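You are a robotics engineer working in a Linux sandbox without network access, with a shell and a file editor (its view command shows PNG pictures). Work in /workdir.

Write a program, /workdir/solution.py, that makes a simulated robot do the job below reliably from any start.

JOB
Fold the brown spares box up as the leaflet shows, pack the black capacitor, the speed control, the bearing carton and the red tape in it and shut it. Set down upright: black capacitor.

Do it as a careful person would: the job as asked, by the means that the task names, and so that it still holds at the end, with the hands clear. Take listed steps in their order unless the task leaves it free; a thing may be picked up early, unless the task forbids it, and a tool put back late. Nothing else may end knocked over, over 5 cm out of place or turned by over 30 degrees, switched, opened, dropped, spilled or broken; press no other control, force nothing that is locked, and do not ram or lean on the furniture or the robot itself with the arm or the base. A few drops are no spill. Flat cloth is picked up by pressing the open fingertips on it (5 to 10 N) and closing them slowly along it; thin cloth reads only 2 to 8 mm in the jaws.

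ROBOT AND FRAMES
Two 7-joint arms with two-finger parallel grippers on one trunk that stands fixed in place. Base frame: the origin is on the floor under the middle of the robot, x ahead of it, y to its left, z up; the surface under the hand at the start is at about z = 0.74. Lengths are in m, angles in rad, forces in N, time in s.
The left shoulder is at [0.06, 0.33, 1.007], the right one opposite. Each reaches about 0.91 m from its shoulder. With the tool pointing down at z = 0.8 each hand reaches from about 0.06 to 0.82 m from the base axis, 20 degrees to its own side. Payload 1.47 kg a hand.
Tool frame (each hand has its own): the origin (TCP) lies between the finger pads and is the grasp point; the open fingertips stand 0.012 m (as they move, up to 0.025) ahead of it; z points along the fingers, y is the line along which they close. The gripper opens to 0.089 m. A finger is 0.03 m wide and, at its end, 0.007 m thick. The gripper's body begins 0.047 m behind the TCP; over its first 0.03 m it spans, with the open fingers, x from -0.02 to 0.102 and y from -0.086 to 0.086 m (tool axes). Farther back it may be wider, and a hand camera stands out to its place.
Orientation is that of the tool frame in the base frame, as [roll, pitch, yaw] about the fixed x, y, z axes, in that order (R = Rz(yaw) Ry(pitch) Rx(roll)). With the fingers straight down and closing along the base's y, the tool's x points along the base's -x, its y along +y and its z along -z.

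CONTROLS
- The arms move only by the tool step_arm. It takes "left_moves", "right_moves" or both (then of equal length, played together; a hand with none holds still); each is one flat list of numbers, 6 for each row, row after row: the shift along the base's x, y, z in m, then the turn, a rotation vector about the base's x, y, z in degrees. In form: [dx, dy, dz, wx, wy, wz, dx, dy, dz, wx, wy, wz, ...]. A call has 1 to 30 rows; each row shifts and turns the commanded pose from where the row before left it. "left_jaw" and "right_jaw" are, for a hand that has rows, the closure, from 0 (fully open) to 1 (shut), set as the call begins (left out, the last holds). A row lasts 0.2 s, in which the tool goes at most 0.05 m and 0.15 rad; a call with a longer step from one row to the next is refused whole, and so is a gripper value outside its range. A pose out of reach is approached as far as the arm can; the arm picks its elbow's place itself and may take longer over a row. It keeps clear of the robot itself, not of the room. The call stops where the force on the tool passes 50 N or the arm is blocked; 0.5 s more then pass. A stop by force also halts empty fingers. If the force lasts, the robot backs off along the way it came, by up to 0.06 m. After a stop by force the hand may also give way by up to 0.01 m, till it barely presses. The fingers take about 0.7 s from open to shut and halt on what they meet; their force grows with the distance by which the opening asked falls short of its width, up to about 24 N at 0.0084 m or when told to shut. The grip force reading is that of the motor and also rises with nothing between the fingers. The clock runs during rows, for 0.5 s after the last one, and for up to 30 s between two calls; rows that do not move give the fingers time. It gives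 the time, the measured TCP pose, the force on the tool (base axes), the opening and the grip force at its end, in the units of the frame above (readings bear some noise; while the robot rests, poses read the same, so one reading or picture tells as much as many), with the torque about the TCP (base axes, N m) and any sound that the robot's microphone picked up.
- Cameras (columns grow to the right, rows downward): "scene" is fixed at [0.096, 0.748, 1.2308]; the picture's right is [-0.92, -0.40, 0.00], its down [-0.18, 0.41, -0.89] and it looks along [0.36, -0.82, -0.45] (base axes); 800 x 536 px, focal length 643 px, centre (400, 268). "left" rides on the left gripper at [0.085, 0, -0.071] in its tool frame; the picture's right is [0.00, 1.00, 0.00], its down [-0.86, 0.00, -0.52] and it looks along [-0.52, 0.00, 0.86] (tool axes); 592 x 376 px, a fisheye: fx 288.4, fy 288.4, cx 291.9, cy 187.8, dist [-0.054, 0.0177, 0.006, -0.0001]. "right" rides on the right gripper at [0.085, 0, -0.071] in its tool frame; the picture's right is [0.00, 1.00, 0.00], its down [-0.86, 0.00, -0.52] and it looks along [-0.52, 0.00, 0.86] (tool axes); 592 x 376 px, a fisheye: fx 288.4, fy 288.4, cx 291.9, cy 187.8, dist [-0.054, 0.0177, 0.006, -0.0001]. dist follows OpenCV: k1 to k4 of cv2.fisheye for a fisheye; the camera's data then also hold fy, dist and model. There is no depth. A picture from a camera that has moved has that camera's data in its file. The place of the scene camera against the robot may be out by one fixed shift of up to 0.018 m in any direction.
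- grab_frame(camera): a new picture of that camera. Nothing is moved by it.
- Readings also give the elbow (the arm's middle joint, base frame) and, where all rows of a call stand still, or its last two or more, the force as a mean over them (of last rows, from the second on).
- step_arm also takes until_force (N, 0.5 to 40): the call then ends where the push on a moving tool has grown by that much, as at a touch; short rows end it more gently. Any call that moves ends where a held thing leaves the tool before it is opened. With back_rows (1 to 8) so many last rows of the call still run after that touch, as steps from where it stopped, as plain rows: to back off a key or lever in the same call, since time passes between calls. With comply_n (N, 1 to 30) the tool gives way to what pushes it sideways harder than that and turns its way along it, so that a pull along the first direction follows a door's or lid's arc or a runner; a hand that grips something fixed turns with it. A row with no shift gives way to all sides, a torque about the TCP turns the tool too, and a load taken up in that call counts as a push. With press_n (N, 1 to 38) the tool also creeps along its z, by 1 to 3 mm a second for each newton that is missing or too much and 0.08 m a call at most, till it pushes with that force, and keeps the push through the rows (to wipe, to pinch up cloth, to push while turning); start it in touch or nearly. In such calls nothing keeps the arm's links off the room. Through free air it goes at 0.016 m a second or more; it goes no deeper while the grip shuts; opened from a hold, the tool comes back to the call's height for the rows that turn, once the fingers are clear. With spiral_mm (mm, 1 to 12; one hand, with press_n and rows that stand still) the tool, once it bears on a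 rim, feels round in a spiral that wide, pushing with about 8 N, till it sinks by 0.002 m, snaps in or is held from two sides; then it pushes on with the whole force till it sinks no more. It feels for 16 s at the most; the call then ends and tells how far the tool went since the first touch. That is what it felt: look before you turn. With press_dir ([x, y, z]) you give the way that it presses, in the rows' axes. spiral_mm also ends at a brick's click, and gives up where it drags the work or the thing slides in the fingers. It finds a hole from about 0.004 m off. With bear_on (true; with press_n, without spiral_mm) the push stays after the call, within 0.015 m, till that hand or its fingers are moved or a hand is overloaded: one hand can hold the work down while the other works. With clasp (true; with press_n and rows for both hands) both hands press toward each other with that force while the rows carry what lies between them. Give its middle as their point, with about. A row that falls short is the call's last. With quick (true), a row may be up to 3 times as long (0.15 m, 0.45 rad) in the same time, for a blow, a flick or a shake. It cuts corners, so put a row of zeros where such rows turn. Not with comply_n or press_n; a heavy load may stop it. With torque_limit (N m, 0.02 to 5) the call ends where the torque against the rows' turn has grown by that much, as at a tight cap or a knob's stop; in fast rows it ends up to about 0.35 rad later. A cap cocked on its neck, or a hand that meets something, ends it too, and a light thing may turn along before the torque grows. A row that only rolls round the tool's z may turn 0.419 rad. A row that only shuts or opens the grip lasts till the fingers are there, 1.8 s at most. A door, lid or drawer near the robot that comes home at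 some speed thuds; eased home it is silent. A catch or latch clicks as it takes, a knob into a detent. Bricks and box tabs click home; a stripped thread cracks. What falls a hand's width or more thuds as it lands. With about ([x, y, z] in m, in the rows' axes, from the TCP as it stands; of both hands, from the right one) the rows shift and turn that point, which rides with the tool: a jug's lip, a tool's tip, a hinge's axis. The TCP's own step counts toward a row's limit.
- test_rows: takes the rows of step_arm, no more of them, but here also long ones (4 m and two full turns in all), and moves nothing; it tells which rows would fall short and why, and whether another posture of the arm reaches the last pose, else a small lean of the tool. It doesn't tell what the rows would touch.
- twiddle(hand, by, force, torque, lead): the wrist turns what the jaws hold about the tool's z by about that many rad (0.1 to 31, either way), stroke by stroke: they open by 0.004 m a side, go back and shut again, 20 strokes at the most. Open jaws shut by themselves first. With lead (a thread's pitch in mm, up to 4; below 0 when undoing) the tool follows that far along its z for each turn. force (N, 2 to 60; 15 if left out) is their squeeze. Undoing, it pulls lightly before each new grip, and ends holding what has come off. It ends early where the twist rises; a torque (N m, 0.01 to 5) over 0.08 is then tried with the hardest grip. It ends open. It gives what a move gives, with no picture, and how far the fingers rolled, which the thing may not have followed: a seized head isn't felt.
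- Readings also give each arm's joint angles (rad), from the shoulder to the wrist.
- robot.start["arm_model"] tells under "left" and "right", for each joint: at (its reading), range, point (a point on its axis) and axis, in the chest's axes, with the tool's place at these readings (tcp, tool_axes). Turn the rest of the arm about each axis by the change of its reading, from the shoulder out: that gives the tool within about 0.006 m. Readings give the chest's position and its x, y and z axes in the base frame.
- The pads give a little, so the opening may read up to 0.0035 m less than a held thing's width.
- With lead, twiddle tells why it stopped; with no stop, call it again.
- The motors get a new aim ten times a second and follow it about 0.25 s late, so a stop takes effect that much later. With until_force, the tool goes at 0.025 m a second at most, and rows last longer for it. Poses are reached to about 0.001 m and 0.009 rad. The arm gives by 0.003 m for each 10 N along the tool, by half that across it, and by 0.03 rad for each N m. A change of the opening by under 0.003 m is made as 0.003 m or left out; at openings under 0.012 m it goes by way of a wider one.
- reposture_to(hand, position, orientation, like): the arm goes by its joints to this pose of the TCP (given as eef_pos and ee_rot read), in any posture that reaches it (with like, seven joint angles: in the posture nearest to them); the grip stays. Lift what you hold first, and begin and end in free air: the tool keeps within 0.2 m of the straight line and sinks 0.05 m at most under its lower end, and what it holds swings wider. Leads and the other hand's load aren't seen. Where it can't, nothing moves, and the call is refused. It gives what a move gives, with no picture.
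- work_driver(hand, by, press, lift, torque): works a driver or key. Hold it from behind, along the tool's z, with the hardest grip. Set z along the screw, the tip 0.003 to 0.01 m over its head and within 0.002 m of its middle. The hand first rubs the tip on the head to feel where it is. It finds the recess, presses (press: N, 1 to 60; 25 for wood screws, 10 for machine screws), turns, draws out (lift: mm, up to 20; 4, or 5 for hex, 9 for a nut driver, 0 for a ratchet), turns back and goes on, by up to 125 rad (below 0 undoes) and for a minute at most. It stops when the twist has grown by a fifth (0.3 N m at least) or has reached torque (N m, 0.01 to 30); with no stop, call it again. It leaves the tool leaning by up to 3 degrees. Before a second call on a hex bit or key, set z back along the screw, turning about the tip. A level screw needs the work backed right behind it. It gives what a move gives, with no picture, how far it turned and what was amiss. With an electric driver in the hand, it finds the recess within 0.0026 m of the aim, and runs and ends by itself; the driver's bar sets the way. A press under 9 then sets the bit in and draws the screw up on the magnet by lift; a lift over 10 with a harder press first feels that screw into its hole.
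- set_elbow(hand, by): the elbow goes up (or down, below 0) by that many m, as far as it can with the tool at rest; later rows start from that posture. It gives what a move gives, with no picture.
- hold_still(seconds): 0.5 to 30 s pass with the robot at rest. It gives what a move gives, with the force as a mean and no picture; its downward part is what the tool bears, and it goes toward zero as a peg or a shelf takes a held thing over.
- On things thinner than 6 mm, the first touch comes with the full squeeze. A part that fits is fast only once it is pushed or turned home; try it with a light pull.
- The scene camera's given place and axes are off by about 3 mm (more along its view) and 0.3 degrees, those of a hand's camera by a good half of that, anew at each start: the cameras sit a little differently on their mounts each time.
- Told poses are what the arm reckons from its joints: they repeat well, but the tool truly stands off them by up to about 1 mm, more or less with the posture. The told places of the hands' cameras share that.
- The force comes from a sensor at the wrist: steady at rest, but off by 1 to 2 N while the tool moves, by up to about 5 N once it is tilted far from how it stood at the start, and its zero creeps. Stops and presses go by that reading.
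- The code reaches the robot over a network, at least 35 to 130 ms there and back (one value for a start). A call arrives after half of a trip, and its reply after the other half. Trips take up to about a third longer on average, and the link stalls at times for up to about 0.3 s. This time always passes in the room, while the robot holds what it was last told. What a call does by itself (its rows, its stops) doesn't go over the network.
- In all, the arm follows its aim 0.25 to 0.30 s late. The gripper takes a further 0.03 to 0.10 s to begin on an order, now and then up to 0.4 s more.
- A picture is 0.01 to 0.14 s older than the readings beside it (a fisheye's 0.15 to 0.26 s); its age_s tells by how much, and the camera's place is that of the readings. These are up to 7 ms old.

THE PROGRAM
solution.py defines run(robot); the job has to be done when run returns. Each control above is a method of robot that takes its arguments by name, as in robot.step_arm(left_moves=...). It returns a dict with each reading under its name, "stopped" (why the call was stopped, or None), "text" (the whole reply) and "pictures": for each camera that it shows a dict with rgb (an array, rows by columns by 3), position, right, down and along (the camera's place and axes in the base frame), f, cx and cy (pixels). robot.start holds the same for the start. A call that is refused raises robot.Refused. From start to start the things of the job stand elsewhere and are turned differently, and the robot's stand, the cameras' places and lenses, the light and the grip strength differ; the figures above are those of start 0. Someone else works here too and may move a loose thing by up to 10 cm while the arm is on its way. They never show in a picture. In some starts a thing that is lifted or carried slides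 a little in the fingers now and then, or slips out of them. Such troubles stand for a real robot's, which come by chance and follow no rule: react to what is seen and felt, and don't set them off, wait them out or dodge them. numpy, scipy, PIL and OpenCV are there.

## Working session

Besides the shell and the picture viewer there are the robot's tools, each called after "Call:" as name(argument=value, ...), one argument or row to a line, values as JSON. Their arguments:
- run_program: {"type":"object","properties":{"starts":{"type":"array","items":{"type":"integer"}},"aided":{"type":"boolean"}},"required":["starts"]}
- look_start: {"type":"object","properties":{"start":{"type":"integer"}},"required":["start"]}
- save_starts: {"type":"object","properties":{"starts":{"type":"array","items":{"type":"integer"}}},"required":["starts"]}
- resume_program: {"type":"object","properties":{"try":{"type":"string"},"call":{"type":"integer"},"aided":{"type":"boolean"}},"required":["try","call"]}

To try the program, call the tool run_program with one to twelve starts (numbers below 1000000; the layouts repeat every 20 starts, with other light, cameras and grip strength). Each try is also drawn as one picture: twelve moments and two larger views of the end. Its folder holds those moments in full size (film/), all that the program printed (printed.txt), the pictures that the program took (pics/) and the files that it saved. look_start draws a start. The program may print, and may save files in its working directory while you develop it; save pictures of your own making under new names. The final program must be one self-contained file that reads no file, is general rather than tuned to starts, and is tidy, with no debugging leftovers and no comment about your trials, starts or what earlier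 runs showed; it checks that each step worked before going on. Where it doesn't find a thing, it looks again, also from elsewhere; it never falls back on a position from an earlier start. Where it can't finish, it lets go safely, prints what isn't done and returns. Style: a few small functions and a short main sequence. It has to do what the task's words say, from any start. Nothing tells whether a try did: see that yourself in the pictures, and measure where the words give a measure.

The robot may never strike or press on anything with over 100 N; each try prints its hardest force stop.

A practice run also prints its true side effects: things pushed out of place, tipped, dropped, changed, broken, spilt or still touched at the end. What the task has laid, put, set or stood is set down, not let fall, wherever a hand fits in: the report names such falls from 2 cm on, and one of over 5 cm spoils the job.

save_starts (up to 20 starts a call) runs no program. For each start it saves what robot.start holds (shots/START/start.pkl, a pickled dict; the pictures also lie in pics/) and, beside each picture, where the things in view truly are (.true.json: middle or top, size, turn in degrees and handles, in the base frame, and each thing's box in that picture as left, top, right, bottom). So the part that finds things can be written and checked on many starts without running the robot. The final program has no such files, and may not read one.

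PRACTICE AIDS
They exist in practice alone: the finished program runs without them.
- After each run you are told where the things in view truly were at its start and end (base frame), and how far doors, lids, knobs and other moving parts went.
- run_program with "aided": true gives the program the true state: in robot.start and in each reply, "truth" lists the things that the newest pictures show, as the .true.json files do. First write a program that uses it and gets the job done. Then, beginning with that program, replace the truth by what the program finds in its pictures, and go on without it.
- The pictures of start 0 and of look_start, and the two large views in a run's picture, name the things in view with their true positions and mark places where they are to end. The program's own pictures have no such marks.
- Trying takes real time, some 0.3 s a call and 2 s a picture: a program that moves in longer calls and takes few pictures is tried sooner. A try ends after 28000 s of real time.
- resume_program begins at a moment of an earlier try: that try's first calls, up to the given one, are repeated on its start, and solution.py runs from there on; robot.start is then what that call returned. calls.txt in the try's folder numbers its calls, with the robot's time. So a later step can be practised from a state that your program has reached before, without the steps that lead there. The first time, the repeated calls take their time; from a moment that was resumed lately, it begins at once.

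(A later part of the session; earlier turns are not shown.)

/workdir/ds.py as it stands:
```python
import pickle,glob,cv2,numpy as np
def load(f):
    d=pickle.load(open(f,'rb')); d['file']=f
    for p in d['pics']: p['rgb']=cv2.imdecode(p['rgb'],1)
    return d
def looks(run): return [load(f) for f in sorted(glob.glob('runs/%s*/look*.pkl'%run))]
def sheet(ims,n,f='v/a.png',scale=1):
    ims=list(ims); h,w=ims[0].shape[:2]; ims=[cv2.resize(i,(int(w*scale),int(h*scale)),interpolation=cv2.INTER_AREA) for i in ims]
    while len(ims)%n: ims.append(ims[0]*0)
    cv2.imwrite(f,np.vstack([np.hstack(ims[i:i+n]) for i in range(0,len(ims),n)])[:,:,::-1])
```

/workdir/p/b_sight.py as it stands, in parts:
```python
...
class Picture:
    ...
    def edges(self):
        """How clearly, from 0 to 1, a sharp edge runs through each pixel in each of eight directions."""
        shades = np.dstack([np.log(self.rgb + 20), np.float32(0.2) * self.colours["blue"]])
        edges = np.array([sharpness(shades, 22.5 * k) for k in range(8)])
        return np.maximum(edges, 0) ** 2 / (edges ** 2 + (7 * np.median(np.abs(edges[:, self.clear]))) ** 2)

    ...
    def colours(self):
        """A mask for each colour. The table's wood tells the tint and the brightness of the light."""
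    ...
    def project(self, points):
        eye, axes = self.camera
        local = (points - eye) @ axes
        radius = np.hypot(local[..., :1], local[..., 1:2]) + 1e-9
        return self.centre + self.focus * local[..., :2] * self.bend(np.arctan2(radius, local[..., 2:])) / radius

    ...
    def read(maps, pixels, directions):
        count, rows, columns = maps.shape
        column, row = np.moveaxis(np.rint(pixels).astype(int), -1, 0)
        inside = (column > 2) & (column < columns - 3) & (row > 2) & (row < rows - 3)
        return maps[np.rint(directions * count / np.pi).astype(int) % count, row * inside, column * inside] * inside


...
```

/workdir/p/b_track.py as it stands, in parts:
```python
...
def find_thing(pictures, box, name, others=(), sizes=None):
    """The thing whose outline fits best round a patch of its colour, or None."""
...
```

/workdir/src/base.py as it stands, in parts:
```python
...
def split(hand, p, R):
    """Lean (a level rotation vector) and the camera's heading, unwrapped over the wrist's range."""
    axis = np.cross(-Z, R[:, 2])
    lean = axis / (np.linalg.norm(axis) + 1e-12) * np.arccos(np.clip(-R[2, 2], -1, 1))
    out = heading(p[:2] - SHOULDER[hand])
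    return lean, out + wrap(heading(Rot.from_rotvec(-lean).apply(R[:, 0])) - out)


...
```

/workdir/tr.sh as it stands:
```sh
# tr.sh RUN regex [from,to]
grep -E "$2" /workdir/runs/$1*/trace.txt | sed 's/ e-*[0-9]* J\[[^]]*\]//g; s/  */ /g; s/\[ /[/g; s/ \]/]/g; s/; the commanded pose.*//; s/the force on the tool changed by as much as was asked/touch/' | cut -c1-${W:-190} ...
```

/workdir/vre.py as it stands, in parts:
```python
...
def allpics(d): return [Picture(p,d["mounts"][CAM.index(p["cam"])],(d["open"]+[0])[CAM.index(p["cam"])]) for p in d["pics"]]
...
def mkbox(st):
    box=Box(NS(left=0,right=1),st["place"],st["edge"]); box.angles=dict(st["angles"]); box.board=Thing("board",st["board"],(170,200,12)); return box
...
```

View /workdir/v/a.png

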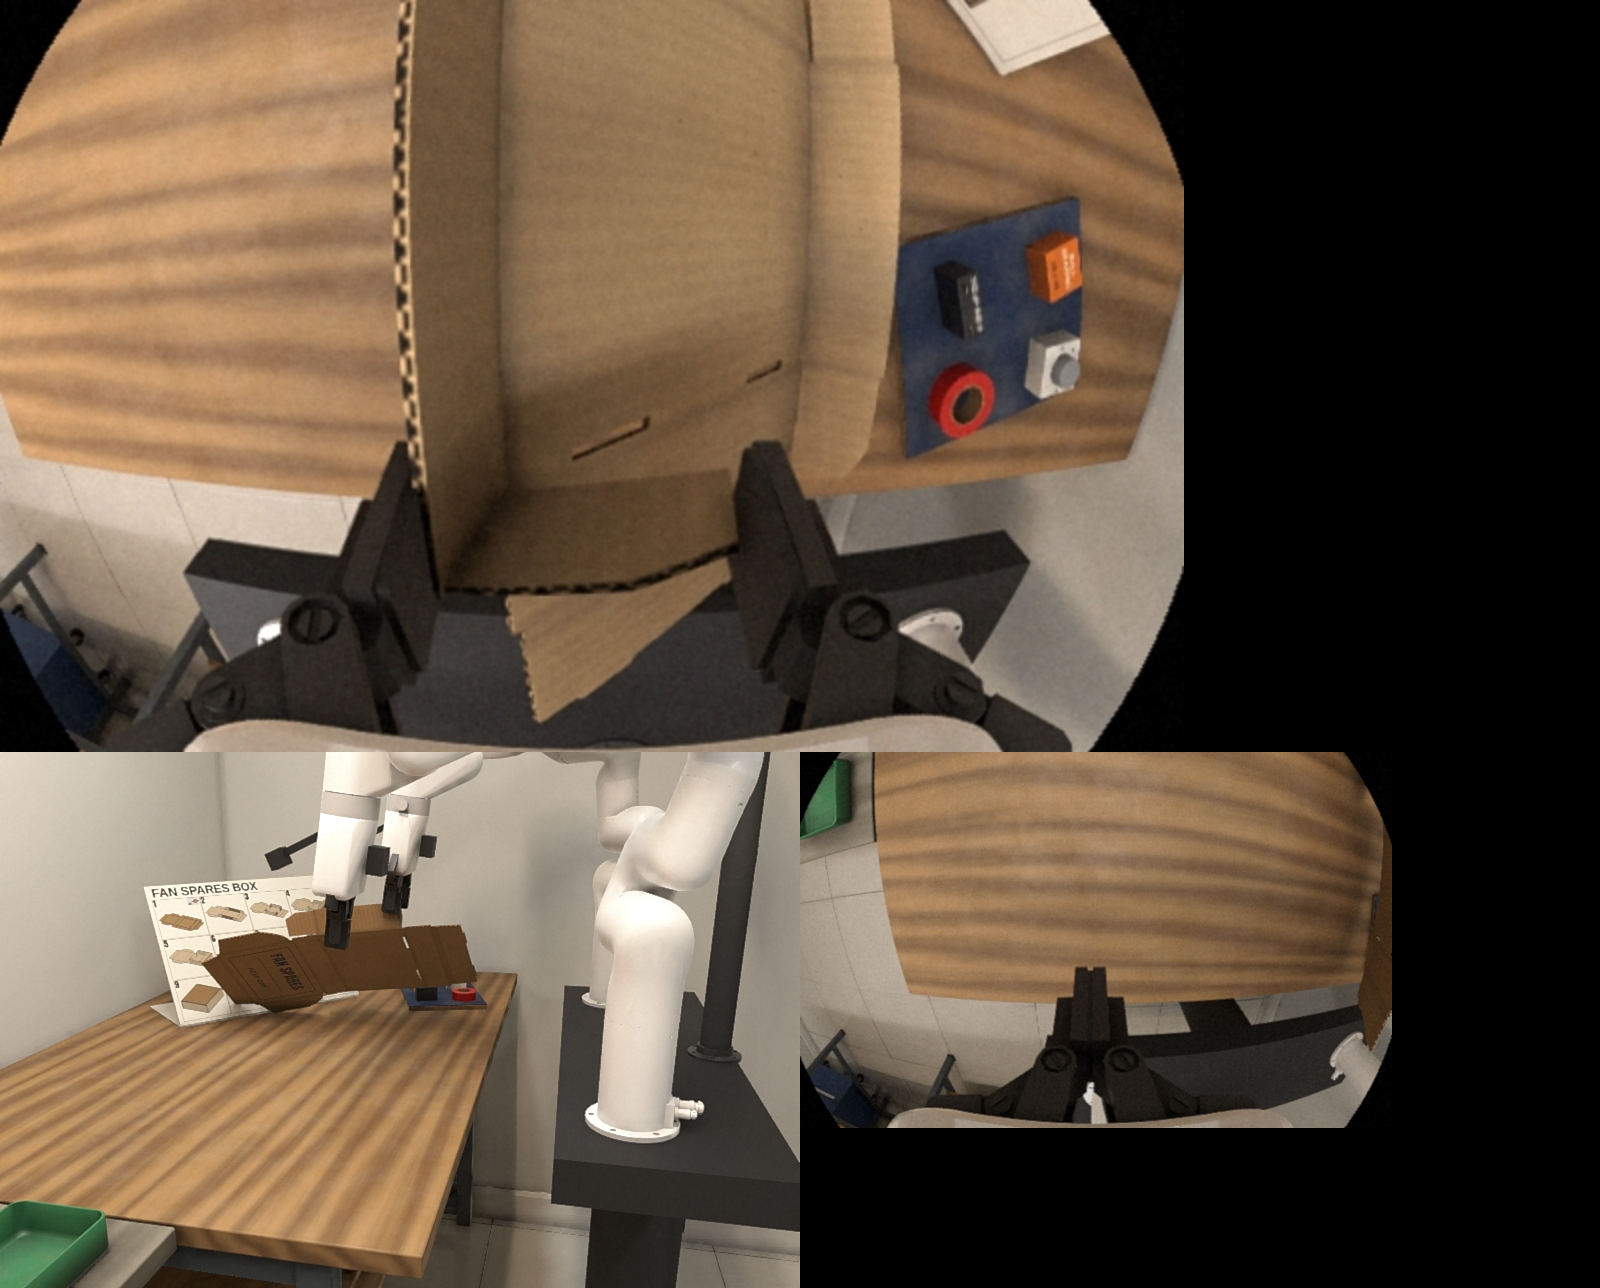

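```bash
cd /workdir && cat runs/055_start38/looks.txt; grep -E "crease_far" runs/055_start38/trace.txt | cut -c1-420 | head -14; cat kin.py; cat mock.py; cat mall.sh
```

```text
edge 384.0 M [-1.1 -0.1  1.9] [ 1.  -1.3  2.8] [4.3 7.7 6.4]
44 _at_box 608,300,-128 e-0,1,0.2 s999
72 to_edge 537,315,-116 e-0,1,0.2 s99989
101 to_edge 495,318,-105 e-1,1,-0.0 s899
132 ar_side 491,321,-105 e-1,1,0.1 s89989 fa-0/-0 BAD
164 ar_side 487,324,-104 e-1,1,-0.0 s89989 fa-0/-0 BAD
196 ar_side 484,327,-103 e-0,1,0.0 s89989 fa-0/-0 BAD
229 ar_side 480,330,-103 e-1,1,0.0 s89989 fa0/-0 BAD
106 crease_far_side:837 l [609.  272.5  85.5] F[ 0.3 -0.7  0.3] g0.0 e380 J[-0.3  0.6  0.3  1.6  0.3  1.2 -0.4] 
108 crease_far_side:837 l [608.9 270.4  13. ] F[ 0.2 -0.5 -0.1] g0.0 e384 J[-0.3  0.7  0.3  1.6  0.3  1.  -0.4] 
110 crease_far_side:837 l [608.5 271.2   3.9] F[ 1.  -0.8 14.8] g0.0 e387 J[-0.3  0.7  0.3  1.7  0.3  1.  -0.5] 
110 crease_far_side:837 l [608.4 271.2   3.8] F[ 2.2 -0.8 19.1] g0.0 e387 J[-0.3  0.7  0.3  1.7  0.3  1.  -0.5] 
114 crease_far_side:838 r [351.2 288.2 100. ] F[ 0.1 -0.5  0.1] g0.0 e-145 J[ 1.1  0.6  0.1  1.7 -0.9  0.6  0.8] (l F[ 3 -1 19]) right hand out of reach, approached as far as the arm can: row 12 (row 12: the arm would meet the other arm; short by 0.006 m and 0.017 rad) 
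114 crease_far_side:838 r [349.8 288.1  99.6] F[ 0.1 -0.2 -0.1] g0.0 e-145 J[ 1.1  0.6  0.1  1.7 -0.9  0.6  0.8] (l F[ 2 -1 19]) right hand out of reach, approached as far as the arm can: row 1 (row 1: the arm would meet the other arm; short by 0.018 m and 0.052 rad) 
139 crease_far_side:837 l [604.7 275.6  85.1] F[ 0.1 -0.7 -0.1] g0.0 e405 J[-0.5  0.6  0.5  1.6  0.1  1.2 -0.3] 
141 crease_far_side:837 l [605.7 274.9  13.9] F[ 0.1 -0.4 -0.2] g0.0 e412 J[-0.5  0.8  0.5  1.6  0.1  1.  -0.4] 
142 crease_far_side:837 l [605.1 275.8   4. ] F[ 0.4 -1.2 14.8] g0.0 e414 J[-0.5  0.8  0.5  1.7  0.1  1.  -0.4] 
144 crease_far_side:837 l [605.1 275.8   3.8] F[ 1.6 -1.4 19.5] g0.0 e414 J[-0.5  0.8  0.5  1.7  0.1  1.  -0.4] 
146 crease_far_side:838 r [338.1 296.5  95.5] F[-0.2 -0.9 -0.5] g0.0 e-139 J[ 1.2  0.6  0.1  1.7 -0.8  0.5  0.7] (l F[ 2 -2 19]) right hand out of reach, approached as far as the arm can: row 8 (row 8: the arm would meet the other arm; short by 0.024 m and 0.035 rad) 
171 crease_far_side:837 l [602.8 280.9  85.5] F[ 0.4 -0.8  0. ] g0.0 e437 J[-0.7  0.7  0.7  1.6 -0.   1.2 -0.2] 
173 crease_far_side:837 l [601.7 279.5  13.6] F[ 0.4 -0.7  0.2] g0.0 e443 J[-0.6  0.8  0.7  1.7 -0.1  1.  -0.2] 
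174 crease_far_side:837 l [601.2 280.2   4. ] F[-0.3 -1.3 17.2] g0.0 e448 J[-0.6  0.8  0.7  1.7 -0.1  1.  -0.3] 
import numpy as np, pickle
from scipy.spatial.transform import Rotation
S0 = pickle.load(open('shots/0/start.pkl','rb'))
def rod(a, t):
    K = np.array([[0,-a[2],a[1]],[a[2],0,-a[0]],[-a[1],a[0],0]]); return np.eye(3) + np.sin(t)*K + (1-np.cos(t))*K@K
M = {h: {k: np.array(v, float) for k, v in S0['arm_model'][h].items()} for h in ('left','right')}
def fk(h, q):
    m = M[h]; R = np.eye(3); t = np.zeros(3); P = []; A = []
    for i in range(7):
        a = m['axis'][i]/np.linalg.norm(m['axis'][i]); p = m['point'][i]
        P.append(R@p+t); A.append(R@a)
        r = rod(a, q[i]-m['at'][i]); t = t + R@(p - r@p); R = R@r
    o = np.array([0,0,1.0071])
    tcp = R@m['tcp']+t; P = np.array(P); A = np.array(A)
    J = np.r_[np.cross(A, tcp-P).T, A.T]
    return tcp+o, R@m['tool_axes'].T, J, P+o
def err(p0,R0,p1,R1):
    D = R1@R0.T
    return np.r_[p1-p0, .5*np.array([D[2,1]-D[1,2], D[0,2]-D[2,0], D[1,0]-D[0,1]])]
if __name__ == '__main__':
    np.set_printoptions(suppress=True, precision=2, linewidth=200)
    L = pickle.load(open('runs/043_start6/ik.pkl','rb'))
    for (a,q0,e0),(b,q1,e1) in zip(L,L[1:]):
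        p,R,J,P = fk('right',(q0+q1)/2)
        n = np.linalg.svd(J)[2][-1]; n *= np.sign(n[0])
        print(q1, '|dq| %.2f null %.3f'%(np.linalg.norm(q1-q0), n@(q1-q0)), n, e1)
"""Offline reach and hand-to-hand clearance check of the planned poses."""
import sys, numpy as np, lay
from scipy.spatial.transform import Rotation
src = "".join(open("p/%s.py" % n).read() for n in ("a_motion", "b_model", "c_fold", "d_pack", "e_main"))
S = {}; exec(compile(src, "sol", "exec"), S)
SH = {"left": np.array([60, 330, 1007.]), "right": np.array([60, -330, 1007.])}
import kin
wrap = S["wrap"]
def track(h, q, p1, R1):
    lo, hi = kin.M[h]["range"].T
    for it in range(12):
        p, R, J, P = kin.fk(h, q); e = kin.err(p, R, p1 / 1e3, R1)
        if it and np.abs(e).max() < 2e-3: break
        w = np.array([1, 1, 1, .3, .3, .3]); J = J * w[:, None]; e = e * w
        Ji = J.T @ np.linalg.inv(J @ J.T + 1e-5 * np.eye(6)); dq = Ji @ e
        if it == 0:
            g = .3 * (np.maximum(lo + .5 - q, 0) - np.maximum(q - hi + .5, 0)) - .003 * (q - (lo + hi) / 2); dq += g - Ji @ (J @ g)
        q = np.clip(q + dq * min(1, .08 / np.abs(dq).max()), lo, hi)
    return q, np.linalg.norm(e[:3]) * 1e3
def balls(h, q, g):
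    p, R, J, P = kin.fk(h, q); p = p * 1e3; P = P * 1e3; W, E = P[4], P[3]; d = np.linalg.norm(W - SH[h])
    L = [((0, s * (g / 2 + 3), 12), 13) for s in (-1, 1)] + [((0, s * (g / 2 + 8), -15), 16) for s in (-1, 1)] + [((0, s * (g / 2 + 22), -50), 20) for s in (-1, 1)]
    L += [((0, 0, -68), 21), ((85, 0, -75), 20), ((60, 0, -100), 12), ((0, 0, -115), 42), ((0, 0, -160), 46), ((0, 0, -205), 46), ((0, 0, -247), 48)]
    B = [(p + R @ c, r) for c, r in L]
    K = W - J[3:, 4] * 250
    B += [(W + t * (K - W), 46) for t in np.linspace(0, 1, 6)] + [((K + E) / 2, 50)] + [(E + t * (SH[h] - E), 52) for t in np.linspace(0, 1, 6)] + [(SH[h] - [0, 0, z], 64) for z in (0, 70, 140, 210)]
    return np.array([b[0] for b in B]), np.array([b[1] for b in B]), d, E
class Mock:
    class Refused(Exception): pass
    def __init__(s, n):
        st = kin.pickle.load(open("shots/%d/start.pkl" % (n % 20), "rb"))
        s.q = {h: np.array(st[h + "_joint angles"]) for h in SH}
        s.p = {h: kin.fk(h, s.q[h])[0] * 1e3 for h in SH}; s.R = {h: Rotation.from_matrix(kin.fk(h, s.q[h])[1]).as_matrix() for h in SH}
        s.g = {h: 88.8 for h in s.p}; s.t = 0; s.bad = {}
    def reply(s):
        r = dict(stopped=None, text="click", clock=s.t)
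        for h in s.p:
            r.update({h + "_eef_pos": s.p[h] / 1e3, h + "_ee_rot": Rotation.from_matrix(s.R[h]).as_euler("xyz"), h + "_contact_force": np.zeros(3), h + "_opening": s.g[h] / 1e3, h + "_elbow": [0, 0, 0], h + "_joint angles": s.q[h]})
        return r
    def hold_still(s, seconds): s.t += seconds + .5; return s.reply()
    def reposture_to(s, hand, position, orientation, like):
        q = np.array(like, float); s.p[hand] = np.array(position) * 1e3; s.R[hand] = Rotation.from_euler("xyz", orientation).as_matrix()
        for _ in range(4): q, _e = track(hand, q, s.p[hand], s.R[hand])
        if s.t > 15: s.note(hand[0] + "repost", np.abs(q - s.q[hand]).max() * 100)
        s.q[hand] = q; s.t += 3
        return s.reply()
    def note(s, kind, v):
        f = sys._getframe(2)
        while f.f_back.f_code.co_name not in ("perform", "run", "<module>", "attempt"): f = f.f_back
        k = (f.f_code.co_name, kind)
        if v > s.bad.get(k, (-1e9,))[0]: s.bad[k] = (v, f.f_lineno)
    def step_arm(s, **k):
        M = {h: np.reshape(k[h + "_moves"], (-1, 6)) for h in s.p if h + "_moves" in k}
        for h in M:
            if h + "_jaw" in k: s.g[h] = 88.8 * (1 - k[h + "_jaw"])
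        B = {h: balls(h, s.q[h], s.g[h]) for h in s.p}
        for i in range(len(next(iter(M.values())))):
            for h, m in M.items():
                assert np.linalg.norm(m[i, :3]) <= .05 and np.radians(np.linalg.norm(m[i, 3:])) <= .15, m[i]
                s.p[h] = s.p[h] + m[i, :3] * 1e3; s.R[h] = Rotation.from_rotvec(m[i, 3:], degrees=True).as_matrix() @ s.R[h]
                s.q[h], short = track(h, s.q[h], s.p[h], s.R[h]); q = s.q[h]
                B[h] = balls(h, q, s.g[h])
                if short > 3: s.note(h[0] + "SHORT", short)
                if B[h][2] > 635: s.note(h[0] + "far", B[h][2])
                if q[5] < .25: s.note(h[0] + "J6", -q[5] * 100)
                lim = np.minimum(q - kin.M[h]["range"][:, 0], kin.M[h]["range"][:, 1] - q)
                if lim.min() < .15: s.note(h[0] + "lim%d" % (lim.argmin() + 1), -lim.min() * 100)
                if h == "right" and B[h][3][1] < -410: s.note("elbowy", -B[h][3][1])
            D = np.linalg.norm(B["left"][0][:, None] - B["right"][0], axis=2) - B["left"][1][:, None] - B["right"][1]
            if D.min() < 30: s.note("gap", -D.min())
            s.t += .2
        s.t += .5
        return s.reply()
def trial(n):
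    T = lay.truth(n); b = T["brown spares box"]
    P = {k: np.r_[np.array(T[k]["centre"][:2]) * 1e3, 752, T[k]["yaw"]] for k in S["SPARES"]}
    board = lay.rect(T["spares board"]) if "spares board" in T else np.array([p[:2] for p in P.values()]) + (0, 60)
    m = Mock(n); arms = S["Arms"](m)
    S["Hand"].pinch = lambda self, a, b, w: self.jaws((a + b) / 2)
    S["Hand"].hold_down = lambda self, pose, n: self.reach(pose)
    def fs(arms, box, name):
        return P
    S["find_spares"] = fs; S["look_closely"] = lambda *a: P
    box = S["Box"](arms, [*np.array(b["centre"][:2]) * 1e3, b["yaw"] + 90], lay.EDGE[n], board)
    def look():
        arms.withdraw([arms.left, arms.right], *box.place[:2])
    def perform(arms, box, step, *a, expect={}, **k):
        step(arms, box, *a)
        nm = step.__name__
        if nm == "push_to_edge": box.place = np.array([box.edge + 143.5 - box.wanted_overhang, box.place[1] + (15 if wrap(box.place[2] + 90, 180) < 0 else 0), -90 * box.lid_side + .3 * wrap(box.place[2] + 90, 180)]); print("dodge", S["dodge"](box.rightward), end=" ")
        if nm == "move_to_work_place": box.place[:] = *box.work_place, -90 * box.lid_side
        if nm == "move_to_middle": box.place[:] = max(box.edge + 108, 460), max(box.board[:, 1].max() + 195, 155), 14 - 90 * box.lid_side
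        box.angles.update({k: np.mean(v) for k, v in expect.items()})
        box.angles.update({"raise_back": {"back": a[0] * .42 if a and nm == "raise_back" else 0}, "fold_flap": {"back": 5}, "crease_lid": {"back": 47, "lid": 26}, "tuck_wings": {"lid": 63}}.get(nm, {}))
        look()
    S["perform"] = perform
    for h in (arms.left, arms.right): h.straighten(h.view(500, 120))
    look()
    S["fold"](arms, box)
    for k in S["SPARES"]: perform(arms, box, S["pack"], k)
    S["shut"](arms, box)
    print(n, np.round(box.work_place), "%ds" % m.t, "; ".join("%s:%d %s %d" % (k[0][-9:], v[1], k[1], -v[0] if k[1] == "gap" or k[1][1] in "Jl" and k[1] != "elbowy" else v[0]) for k, v in m.bad.items()))
if __name__ == "__main__":
  for n in map(int, sys.argv[1:]) if sys.argv[1:] else range(20): trial(n)
cd /workdir; export OMP_NUM_THREADS=1 OPENBLAS_NUM_THREADS=1
(python3 mock.py ${1:-0 1 2 3 4 5 6 7 8 9} > /tmp/a.txt &  python3 mock.py ${2:-10 11 12 13 14 15 16 17 18 19} > /tmp/b.txt; wait); cat /tmp/a.txt /tmp/b.txt | sed 's/look:[0-9]* /L /g' | cut -c1-360
```

```bash
cd /workdir && cat vsp.py; cat runs/055_start4/printed.txt | tail -12; W=170 sh tr.sh 055_start4 "pack" | tail -32
```

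```text
exec(open("vre.py").read().split("if __name__")[0])
_sp=shows_print; src2=src[src.index("def shows_print"):src.index("def find_thing")].replace("shows_print","print_value").replace("> 0.35",""); exec(src2)
for run in sys.argv[1:]:
    L=ds.looks(run); T={}
    for k,d in enumerate(L):
        T.update(d["truth"])
        if not d["tag"].startswith("pack"): continue
        P=allpics(d)[:2]
        if "look_for" in d["tag"]:
            if "look_for" not in L[k-1]["tag"]: continue
            P+=allpics(L[k-1])
        box=mkbox(d["state"]); out=[]; F={}
        if d["tag"]!="pack" and "look_for" not in d["tag"]: continue
        for n in list(LOOKS)[1:]:
            th=find_thing(P,box,n,F.values()); tt=T.get(n)
            if th:
                F[n]=th; e=th.frame.origin-np.array(tt["centre"])*1e3
                out.append("%s %.1f/%.1f %.0f"%(n.split()[1][:4],*MERIT,np.hypot(*e[:2]))+("" if th.standing else " LYING")+(" y%.0f p%.2f"%(wrap(th.frame.yaw-tt["yaw"],180),print_value(P,[*th.frame.origin[:2],th.frame.yaw,th.foot],th.size)) if "cap" in n else ""))
        print(k,d["tag"][-5:]," | ".join(out))
pack: the black capacitor is no longer where it was
pack: the black capacitor is no longer where it was
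pack: the black capacitor is no longer where it was
pack: the black capacitor is no longer where it was
pack: the black capacitor is no longer where it was
854 pack:1171 r [634.9 -165.9 16.] F[0. 0.1 0.4] g19.9 capa634,-172,28,-104,0
857 pack:1171 r [636.1 -148.9 39.] F[0.2 -0.3 0.2] g19.9 capa630,-151,51,-157,0
859 pack:1171 r [636. -148.2 16.1] F[0. -0.3 0.8] g19.9 stopped in row 8 (right hand): touch
860 pack:1171 r [635.9 -148. 15.9] F[0.1 0.5 0.5] g34.0 
861 pack:1171 r [635.4 -148.6 73.9] F[0.1 -0.3 0.2] g34.0 
873 pack:1166 l [539.1 310.8 239.2] F[0. 0.2 -0.2] g0.0 
875 pack:1166 l [479.6 442.1 239.9] F[0. 0.2 -0.5] g0.0 
878 pack:1167 r [571. -40.6 189.1] F[0.2 0. 0.1] g0.0 
882 pack:1167 r [572.5 -150.1 189.9] F[0. -0.3 0.3] g0.0 
888 pack:1173 r [631.7 -151.1 80.6] F[-0.1 0. 0.2] g42.0 
903 pack:1166 l [539.5 312.1 240.6] F[0. 0.2 -0.2] g0.0 
904 pack:1166 l [478.8 441.3 240.] F[0.1 -0.5 -0.1] g0.0 
908 pack:1167 r [571.9 -39.8 189.6] F[0.1 0.1 0.7] g0.0 
911 pack:1167 r [571.2 -150.3 190.3] F[-0.2 -0.3 0.8] g0.0 
916 pack:1173 r [632.4 -150.5 79.1] F[-0.1 -0.3 0.4] g42.0 
930 pack:1166 l [539.6 310.7 240.] F[-0.2 0.1 -0.5] g0.0 
932 pack:1166 l [479.4 442. 239.2] F[-0.1 0.3 -0.9] g0.0 
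936 pack:1167 r [571.2 -39.7 188.9] F[-0.4 -0.1 0.6] g0.0 
938 pack:1167 r [571.8 -151. 190.4] F[-0.5 0.3 0.3] g0.0 
943 pack:1173 r [632.4 -150.3 80.] F[-0.3 -0.2 0.2] g41.5 
957 pack:1166 l [539.1 310.9 240.4] F[0.3 0.2 -0.5] g0.0 
959 pack:1166 l [479.8 441.6 240.] F[-0.2 0.2 -0.2] g0.0 
962 pack:1167 r [572.2 -39.9 190.7] F[-0.1 -0.1 0.8] g0.0 
964 pack:1167 r [571.3 -149.8 188.9] F[-0.4 -0.2 0.6] g0.0 
969 pack:1173 r [631.6 -150.6 79.5] F[-0.1 0.1 0.5] g42.0 
972 pack:1173 r [631.1 -150.2 56.5] F[0. -0.1 0.3] g42.0 
975 pack:1173 r [631.2 -150.5 14.5] F[-0.1 -0.3 0.5] g42.0 
976 pack:1173 r [630.7 -150.1 14.9] F[0. -0.2 0.6] g19.9 
980 pack:1173 r [504.2 124.6 31.3] F[-0.1 -0.4 -0.1] g19.9 capa505,123,44,-75,0
982 pack:1173 r [504.9 124.7 8.7] F[0.2 -0.2 0.8] g19.9 stopped in row 8 (right hand): touch
983 pack:1173 r [504.8 124.6 8.6] F[0. -0.3 0.5] g34.0 
984 pack:1173 r [504.8 123.8 72.5] F[0.1 -0.3 -0.1] g34.0 
```

```bash
cd /workdir && cat vre.py; W=170 sh tr.sh 055_start4 "pack|look [0-9]" | awk '$1>770 && $1<860'; python3 vsp.py 055_start4 | tail -22
```

```text
"""Replay the saved looks of a run offline: vre.py RUN [neg] [look numbers to draw]"""
exec(open("vt.py").read())
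from types import SimpleNamespace as NS
CAM=["left","right","scene"]
def allpics(d): return [Picture(p,d["mounts"][CAM.index(p["cam"])],(d["open"]+[0])[CAM.index(p["cam"])]) for p in d["pics"]]
def ab(k): return "".join(w[0] for w in k.split()) if " " in k else k[:2]
def mkbox(st):
    box=Box(NS(left=0,right=1),st["place"],st["edge"]); box.angles=dict(st["angles"]); box.board=Thing("board",st["board"],(170,200,12)); return box
def replay(run,neg=False,show=()):
    L=ds.looks(run); T={}; prev=None; ims=[]
    for k,d in enumerate(L):
        T.update(d["truth"]); st=d["state"]; T=d["truth"] if "brown spares box" in d["truth"] else T
        if len(d["pics"])!=3 or not st: continue
        use,prev=(prev if neg else d),d
        if show and k not in show or neg and not st["expect"]: continue
        box=mkbox(st); P=allpics(use); t=time.time()
        globals()["look"]=lambda arms,x,y,roll=0: [] if roll else P
        try: good=look_at_box(None,box,st["expect"])
        except Trouble as e: good=e
        v=np.r_[box.place,list(box.angles.values())]; ta=true_angles(T,box.lid_side); fit=Fit(BoxShape(),P)
        print(k,d["tag"][-8:],good,"%.1fs"%(time.time()-t),box.place-true_place(T) if T else box.place,"%.2f"%fit.share(v),*["%s%.0f/%.0f"%(ab(n),box.angles[n],st["angles"][n] if neg else ta.get(n,-1)) for n in st["expect"]])
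        if show: ims+=[cv2.resize(i,(1184,520)) for i in draw(fit,v)]
    if ims: ds.sheet(ims,3,scale=.53)
if __name__=="__main__": replay(sys.argv[1],"neg" in sys.argv,[int(a) for a in sys.argv[2:] if a!="neg"])
775 pack:1166 l [538.9 312.1 240.4] F[-0.4 0.4 -0.4] g0.0 
776 pack:1166 l [479.8 441.6 238.8] F[-0.1 0.6 -0.2] g0.0 
780 pack:1167 r [561.3 22.2 189.2] F[0.2 -0.2 0.5] g0.0 
781 look 36
782 pack:1167 r [561.8 -86.4 190.7] F[-0.3 0.2 -0.2] g0.0 
784 look 37
789 pack:1173 r [605. -87.3 79.8] F[0.4 0. 0.6] g42.0 capa619,-128,28,-108,0
790 look 38
798 look 39
804 pack:1166 l [538.7 311.3 240.] F[-0.3 0.1 -0.3] g0.0 
805 pack:1166 l [479.1 442.1 240.2] F[0. 0.5 -0.3] g0.0 
809 pack:1167 r [572.9 -61.8 190.6] F[-0.2 0.4 -0.1] g0.0 
810 look 40
812 pack:1167 r [572.4 -171. 189.1] F[-0.2 0. 0.4] g0.0 
813 look 41
818 pack:1173 r [635.7 -172.2 80.6] F[-0.2 0. 0.7] g42.0 
819 look 42
828 look 43
833 pack:1166 l [539.8 310.8 240.6] F[-0.1 0.2 -0.2] g0.0 
835 pack:1166 l [479.7 441.9 239.8] F[0. 0.2 -0.5] g0.0 
838 pack:1167 r [571.8 -60.5 190.2] F[0.7 0.1 0.3] g0.0 
840 look 44
841 pack:1167 r [573. -171.8 189.3] F[0.2 0.1 0.] g0.0 
842 look 45
848 pack:1171 r [635.4 -165.6 83.] F[0.5 0.2 0.6] g42.0 
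849 look 46
850 pack:1171 r [635.4 -166.6 58.] F[0.1 -0.1 0.3] g42.0 
853 pack:1171 r [635. -166. 16.] F[0. 0.1 0.4] g42.0 
854 pack:1171 r [634.9 -165.9 16.] F[0. 0.1 0.4] g19.9 capa634,-172,28,-104,0
857 pack:1171 r [636.1 -148.9 39.] F[0.2 -0.3 0.2] g19.9 capa630,-151,51,-157,0
859 pack:1171 r [636. -148.2 16.1] F[0. -0.3 0.8] g19.9 stopped in row 8 (right hand): touch
25 spare tape 1.6/0.0 2 | cart 1.9/1.4 1 | cont 1.9/1.0 1 | capa 1.4/0.9 2 y2 p0.49
27 pack tape 1.6/1.1 2 | cart 1.5/1.4 2 | cont 1.6/0.7 2 | capa 1.6/1.2 1 y3 p0.88
29 spare tape 1.6/0.0 1 | cart 1.7/1.4 2 | cont 1.5/0.9 3 | capa 1.4/1.1 3 y2 p0.53
31 pack tape 1.6/0.0 2 | cart 1.5/1.4 1 | cont 1.6/0.7 2 | capa 1.6/1.2 1 y3 p0.87
33 spare tape 1.6/0.0 3 | cart 1.9/1.3 1 | cont 1.4/1.1 3 | capa 1.4/1.1 2 y2 p0.69
35 pack tape 1.6/0.0 2 | cart 1.9/1.2 1 | cont 1.7/0.7 2 | capa 1.6/1.2 1 y3 p0.86
37 spare tape 1.6/0.0 3 | cart 1.7/1.4 1 | cont 1.5/0.8 3 | capa 1.5/1.2 2 y2 p0.75
39 pack tape 1.6/0.0 2 | cart 1.8/1.2 1 | cont 1.7/0.7 2 | capa 1.4/1.2 1 y3 p0.91
41 spare tape 1.6/0.9 3 | cart 1.5/1.2 2 | cont 1.5/1.1 2 | capa 1.4/1.1 1 y4 p0.68
43 pack tape 1.6/0.0 2 | cart 1.8/1.1 1 | cont 1.6/0.7 2 | capa 1.5/1.0 1 y1 p0.89
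45 spare tape 1.6/0.0 3 | cart 1.5/1.2 2 | cont 1.5/1.1 2 | capa 1.2/0.9 4 LYING y3 p0.68
47 pack tape 1.6/0.0 2 | cart 1.8/1.2 1 | cont 1.7/0.7 2 | capa 1.5/1.2 0 y-2 p0.86
49 spare tape 1.6/0.0 3 | cart 1.6/1.0 3 | cont 1.5/1.1 2 | capa 1.6/1.1 1 y-0 p0.69
51 pack tape 1.6/0.0 2 | cart 1.8/1.2 1 | cont 1.7/0.8 2 | capa 1.5/1.2 1 y-6 p0.84
53 spare tape 1.6/0.0 3 | cart 1.5/1.0 3 | cont 1.5/1.1 2 | capa 1.6/1.1 1 y-0 p0.70
55 pack tape 1.6/0.0 2 | cart 1.7/1.1 1 | cont 1.7/0.7 2 | capa 1.6/1.2 0 y-1 p0.83
57 spare tape 1.6/0.0 3 | cart 1.6/1.0 2 | cont 1.5/1.1 2 | capa 1.5/1.1 1 y-0 p0.67
59 pack tape 1.6/0.0 2 | cart 1.8/1.2 1 | cont 1.6/0.7 2 | capa 1.5/1.2 1 y-6 p0.83
61 spare tape 1.6/0.0 3 | cart 1.6/1.0 3 | cont 1.5/1.1 2 | capa 1.6/1.1 1 y-0 p0.68
63 pack tape 1.5/0.0 2 | cart 1.8/1.1 1 | cont 1.7/0.7 2 | capa 1.4/1.1 2 y2 p0.89
```

```bash
cd /workdir && cat vt.py; python3 -c "
import ds,cv2,numpy as np
L=ds.looks('055_start4')
ds.sheet([np.clip(L[k]['pics'][0]['rgb']*1.5,0,255).astype(np.uint8) for k in (44,45,42,46,50,62)],2,scale=1.3)
"
```

```text
import numpy as np, cv2, ds, sys, time, glob
np.set_printoptions(suppress=True, precision=1, linewidth=200)
src="".join(open(f).read() for n in ("a_motion","b_model","b_sight","b_t") for f in glob.glob("p/%s*.py"%n))
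import os

if os.environ.get("D"): src=src.replace("            found.append((fit.share","            print('   ',name,size,values,'%.2f %.2f'%(fit.share(values),fit.overlap(values,colour)))\n            found.append((fit.share")
src=src.replace("    return max(found, key=lambda candidate: candidate[0])[1]","    MERIT[:]=sorted([f[0] for f in found[1:]]+[0,0])[::-1][:2]\n    return max(found, key=lambda candidate: candidate[0])[1]"); MERIT=[]
exec(compile(src,"sol","exec"))
d=open("p/dev_truth.py").read(); exec(d[d.index("def true_place"):d.index("def survey")] if "def survey" in d else d[d.index("def true_place"):d.index("# end of helpers")])
def pics(d,mounts=None):
    return [Picture(p,(mounts or {}).get(p["cam"],np.zeros(6)),d["open"][p["cam"]=="right"]) for p in d["pics"] if p["cam"]!="scene"]
def draw(fit,values,k=2):
    out=[]
    for p,(px,dr,w) in zip(fit.pictures,fit.traces(values)):
        im=cv2.resize(p.data["rgb"][:260],None,fx=k,fy=k,interpolation=cv2.INTER_CUBIC)
        e=p.read(p.edges,px,dr)
        for q,ww,ee in zip(px,w,e):
            if ww>0: cv2.circle(im,tuple(np.rint(((q+.5)*k-.5)*8).astype(int)),8,(0,255,0) if ee>.5 else (255,0,255),-1,cv2.LINE_AA,3)
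        out.append(im)
    return out
```

View /workdir/v/a.png

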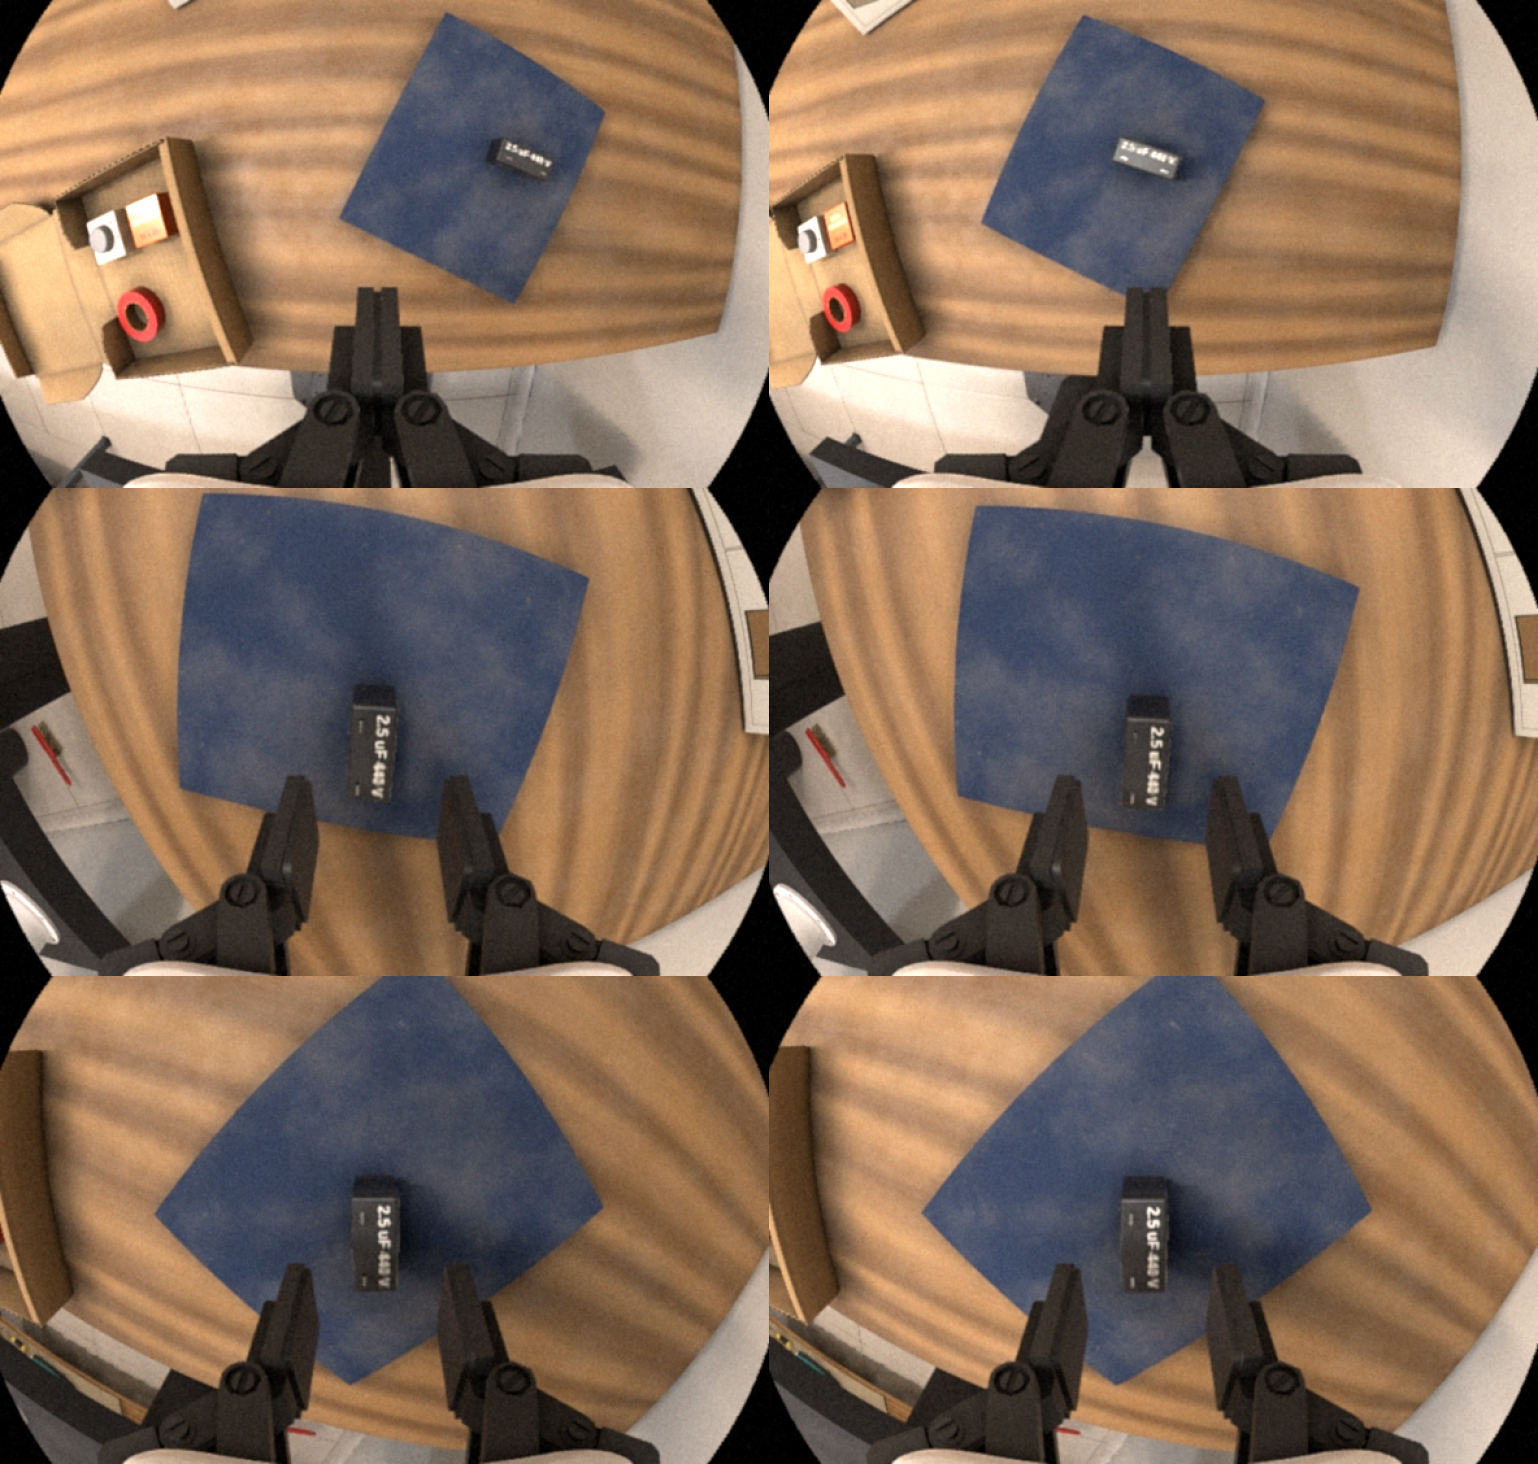

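```bash
cd /workdir && cat > vclose.py <<'EOF'
exec(open("vre.py").read().split("if __name__")[0])
L=ds.looks("055_start4"); ims=[]
for ks in ([44,45],[42],[46],[50],[62]):
    P=[allpics(L[k])[0] for k in ks]; box=mkbox(L[ks[0]]["state"])
    print(ks)
    th=find_thing(P,box,"black capacitor",sizes=[(47,20,32)] if len(ks)==1 else None)
    print(MERIT)
    tt=L[ks[0]]["truth"]["black capacitor"]; c=np.array(tt["centre"])*1e3; print(c,tt["yaw"])
    for p in P:
        x,y=p.project(c).astype(int)
        cr=lambda a: cv2.resize(np.ascontiguousarray(a[y-60:y+60,x-60:x+60]).astype(np.uint8),None,fx=2,fy=2,interpolation=cv2.INTER_NEAREST)
        ims+=[np.vstack([cr(np.clip(p.rgb*2.2,0,255)),cr(np.dstack([p.colours["black"],p.colours["white"],p.colours["blue"]])*255),cr(np.dstack([p.edges.max(0)]*3)*255)])]
ds.sheet(ims,6)
EOF
D=1 python3 vclose.py
```

```text
[44, 45]
    black capacitor (47, 20, 32) [ 649.2 -178.4   70.9    9.6] 0.47 0.13
    black capacitor (47, 32, 20) [ 639.9 -175.    72.5   14. ] 0.48 0.44
    black capacitor (32, 20, 47) [ 634.7 -167.9   75.3   11.3] 0.62 0.53
    black capacitor (47, 20, 32) [ 467.7 -505.8  -81.9   -0.6] 0.20 0.21
    black capacitor (47, 32, 20) [ 464.7 -506.7  -90.     1.1] 0.20 0.20
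    black capacitor (32, 20, 47) [ 484.  -512.   -74.    -0.1] 0.11 0.23
    black capacitor (47, 20, 32) [ 492.4 -506.   -66.1   -0.6] 0.18 0.25
    black capacitor (47, 32, 20) [ 519.9 -520.1    5.8   -0.7] 0.26 0.26
    black capacitor (32, 20, 47) [ 518.4 -534.2   29.8    0.4] 0.14 0.19
[np.float64(1.1545923283336252), np.float64(0.9196424911222941)]
[ 633. -172.  768.] -108.0
[42]
    black capacitor (47, 20, 32) [ 627.8 -186.2   70.    11.8] 0.56 0.76
    black capacitor (47, 20, 32) [ 460.4 -240.   -90.2   -0.8] 0.14 0.22
    black capacitor (47, 20, 32) [ 450.  -195.4   -1.3   -0.6] 0.24 0.33
[np.float64(1.3744905759866515), np.float64(0.6309225091307331)]
[ 633. -172.  768.] -108.0
[46]
    black capacitor (47, 20, 32) [ 644.1 -189.4   77.6   11.6] 0.51 0.26
    black capacitor (47, 20, 32) [ 460.3 -238.   -90.2   -0.6] 0.14 0.21
    black capacitor (47, 20, 32) [427.2 -69.7 -90.5   1.7] 0.46 0.56
[np.float64(1.0758513904888627), np.float64(0.832880433464803)]
[ 633. -172.  768.] -108.0
[50]
    black capacitor (47, 20, 32) [ 622.1 -166.2   22.6   12.3] 0.50 0.46
    black capacitor (47, 20, 32) [ 568. -490.   86.    0.] 0.10 0.11
    black capacitor (47, 20, 32) [ 648.  -506.    78.1    0. ] 0.09 0.12
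[np.float64(1.0289242653907125), np.float64(0.26949822802719015)]
[ 630. -150.  768.] -157.0
[62]
    black capacitor (47, 20, 32) [ 628.2 -151.5   21.6   10.5] 0.73 0.74
    black capacitor (47, 20, 32) [ 576.3 -485.4   54.1   -2.8] 0.18 0.10
    black capacitor (47, 20, 32) [ 650.  -485.6   86.    -1.5] 0.17 0.10
[np.float64(1.5347717776969296), np.float64(0.34268363778925487)]
[ 630. -150.  768.] -157.0
```

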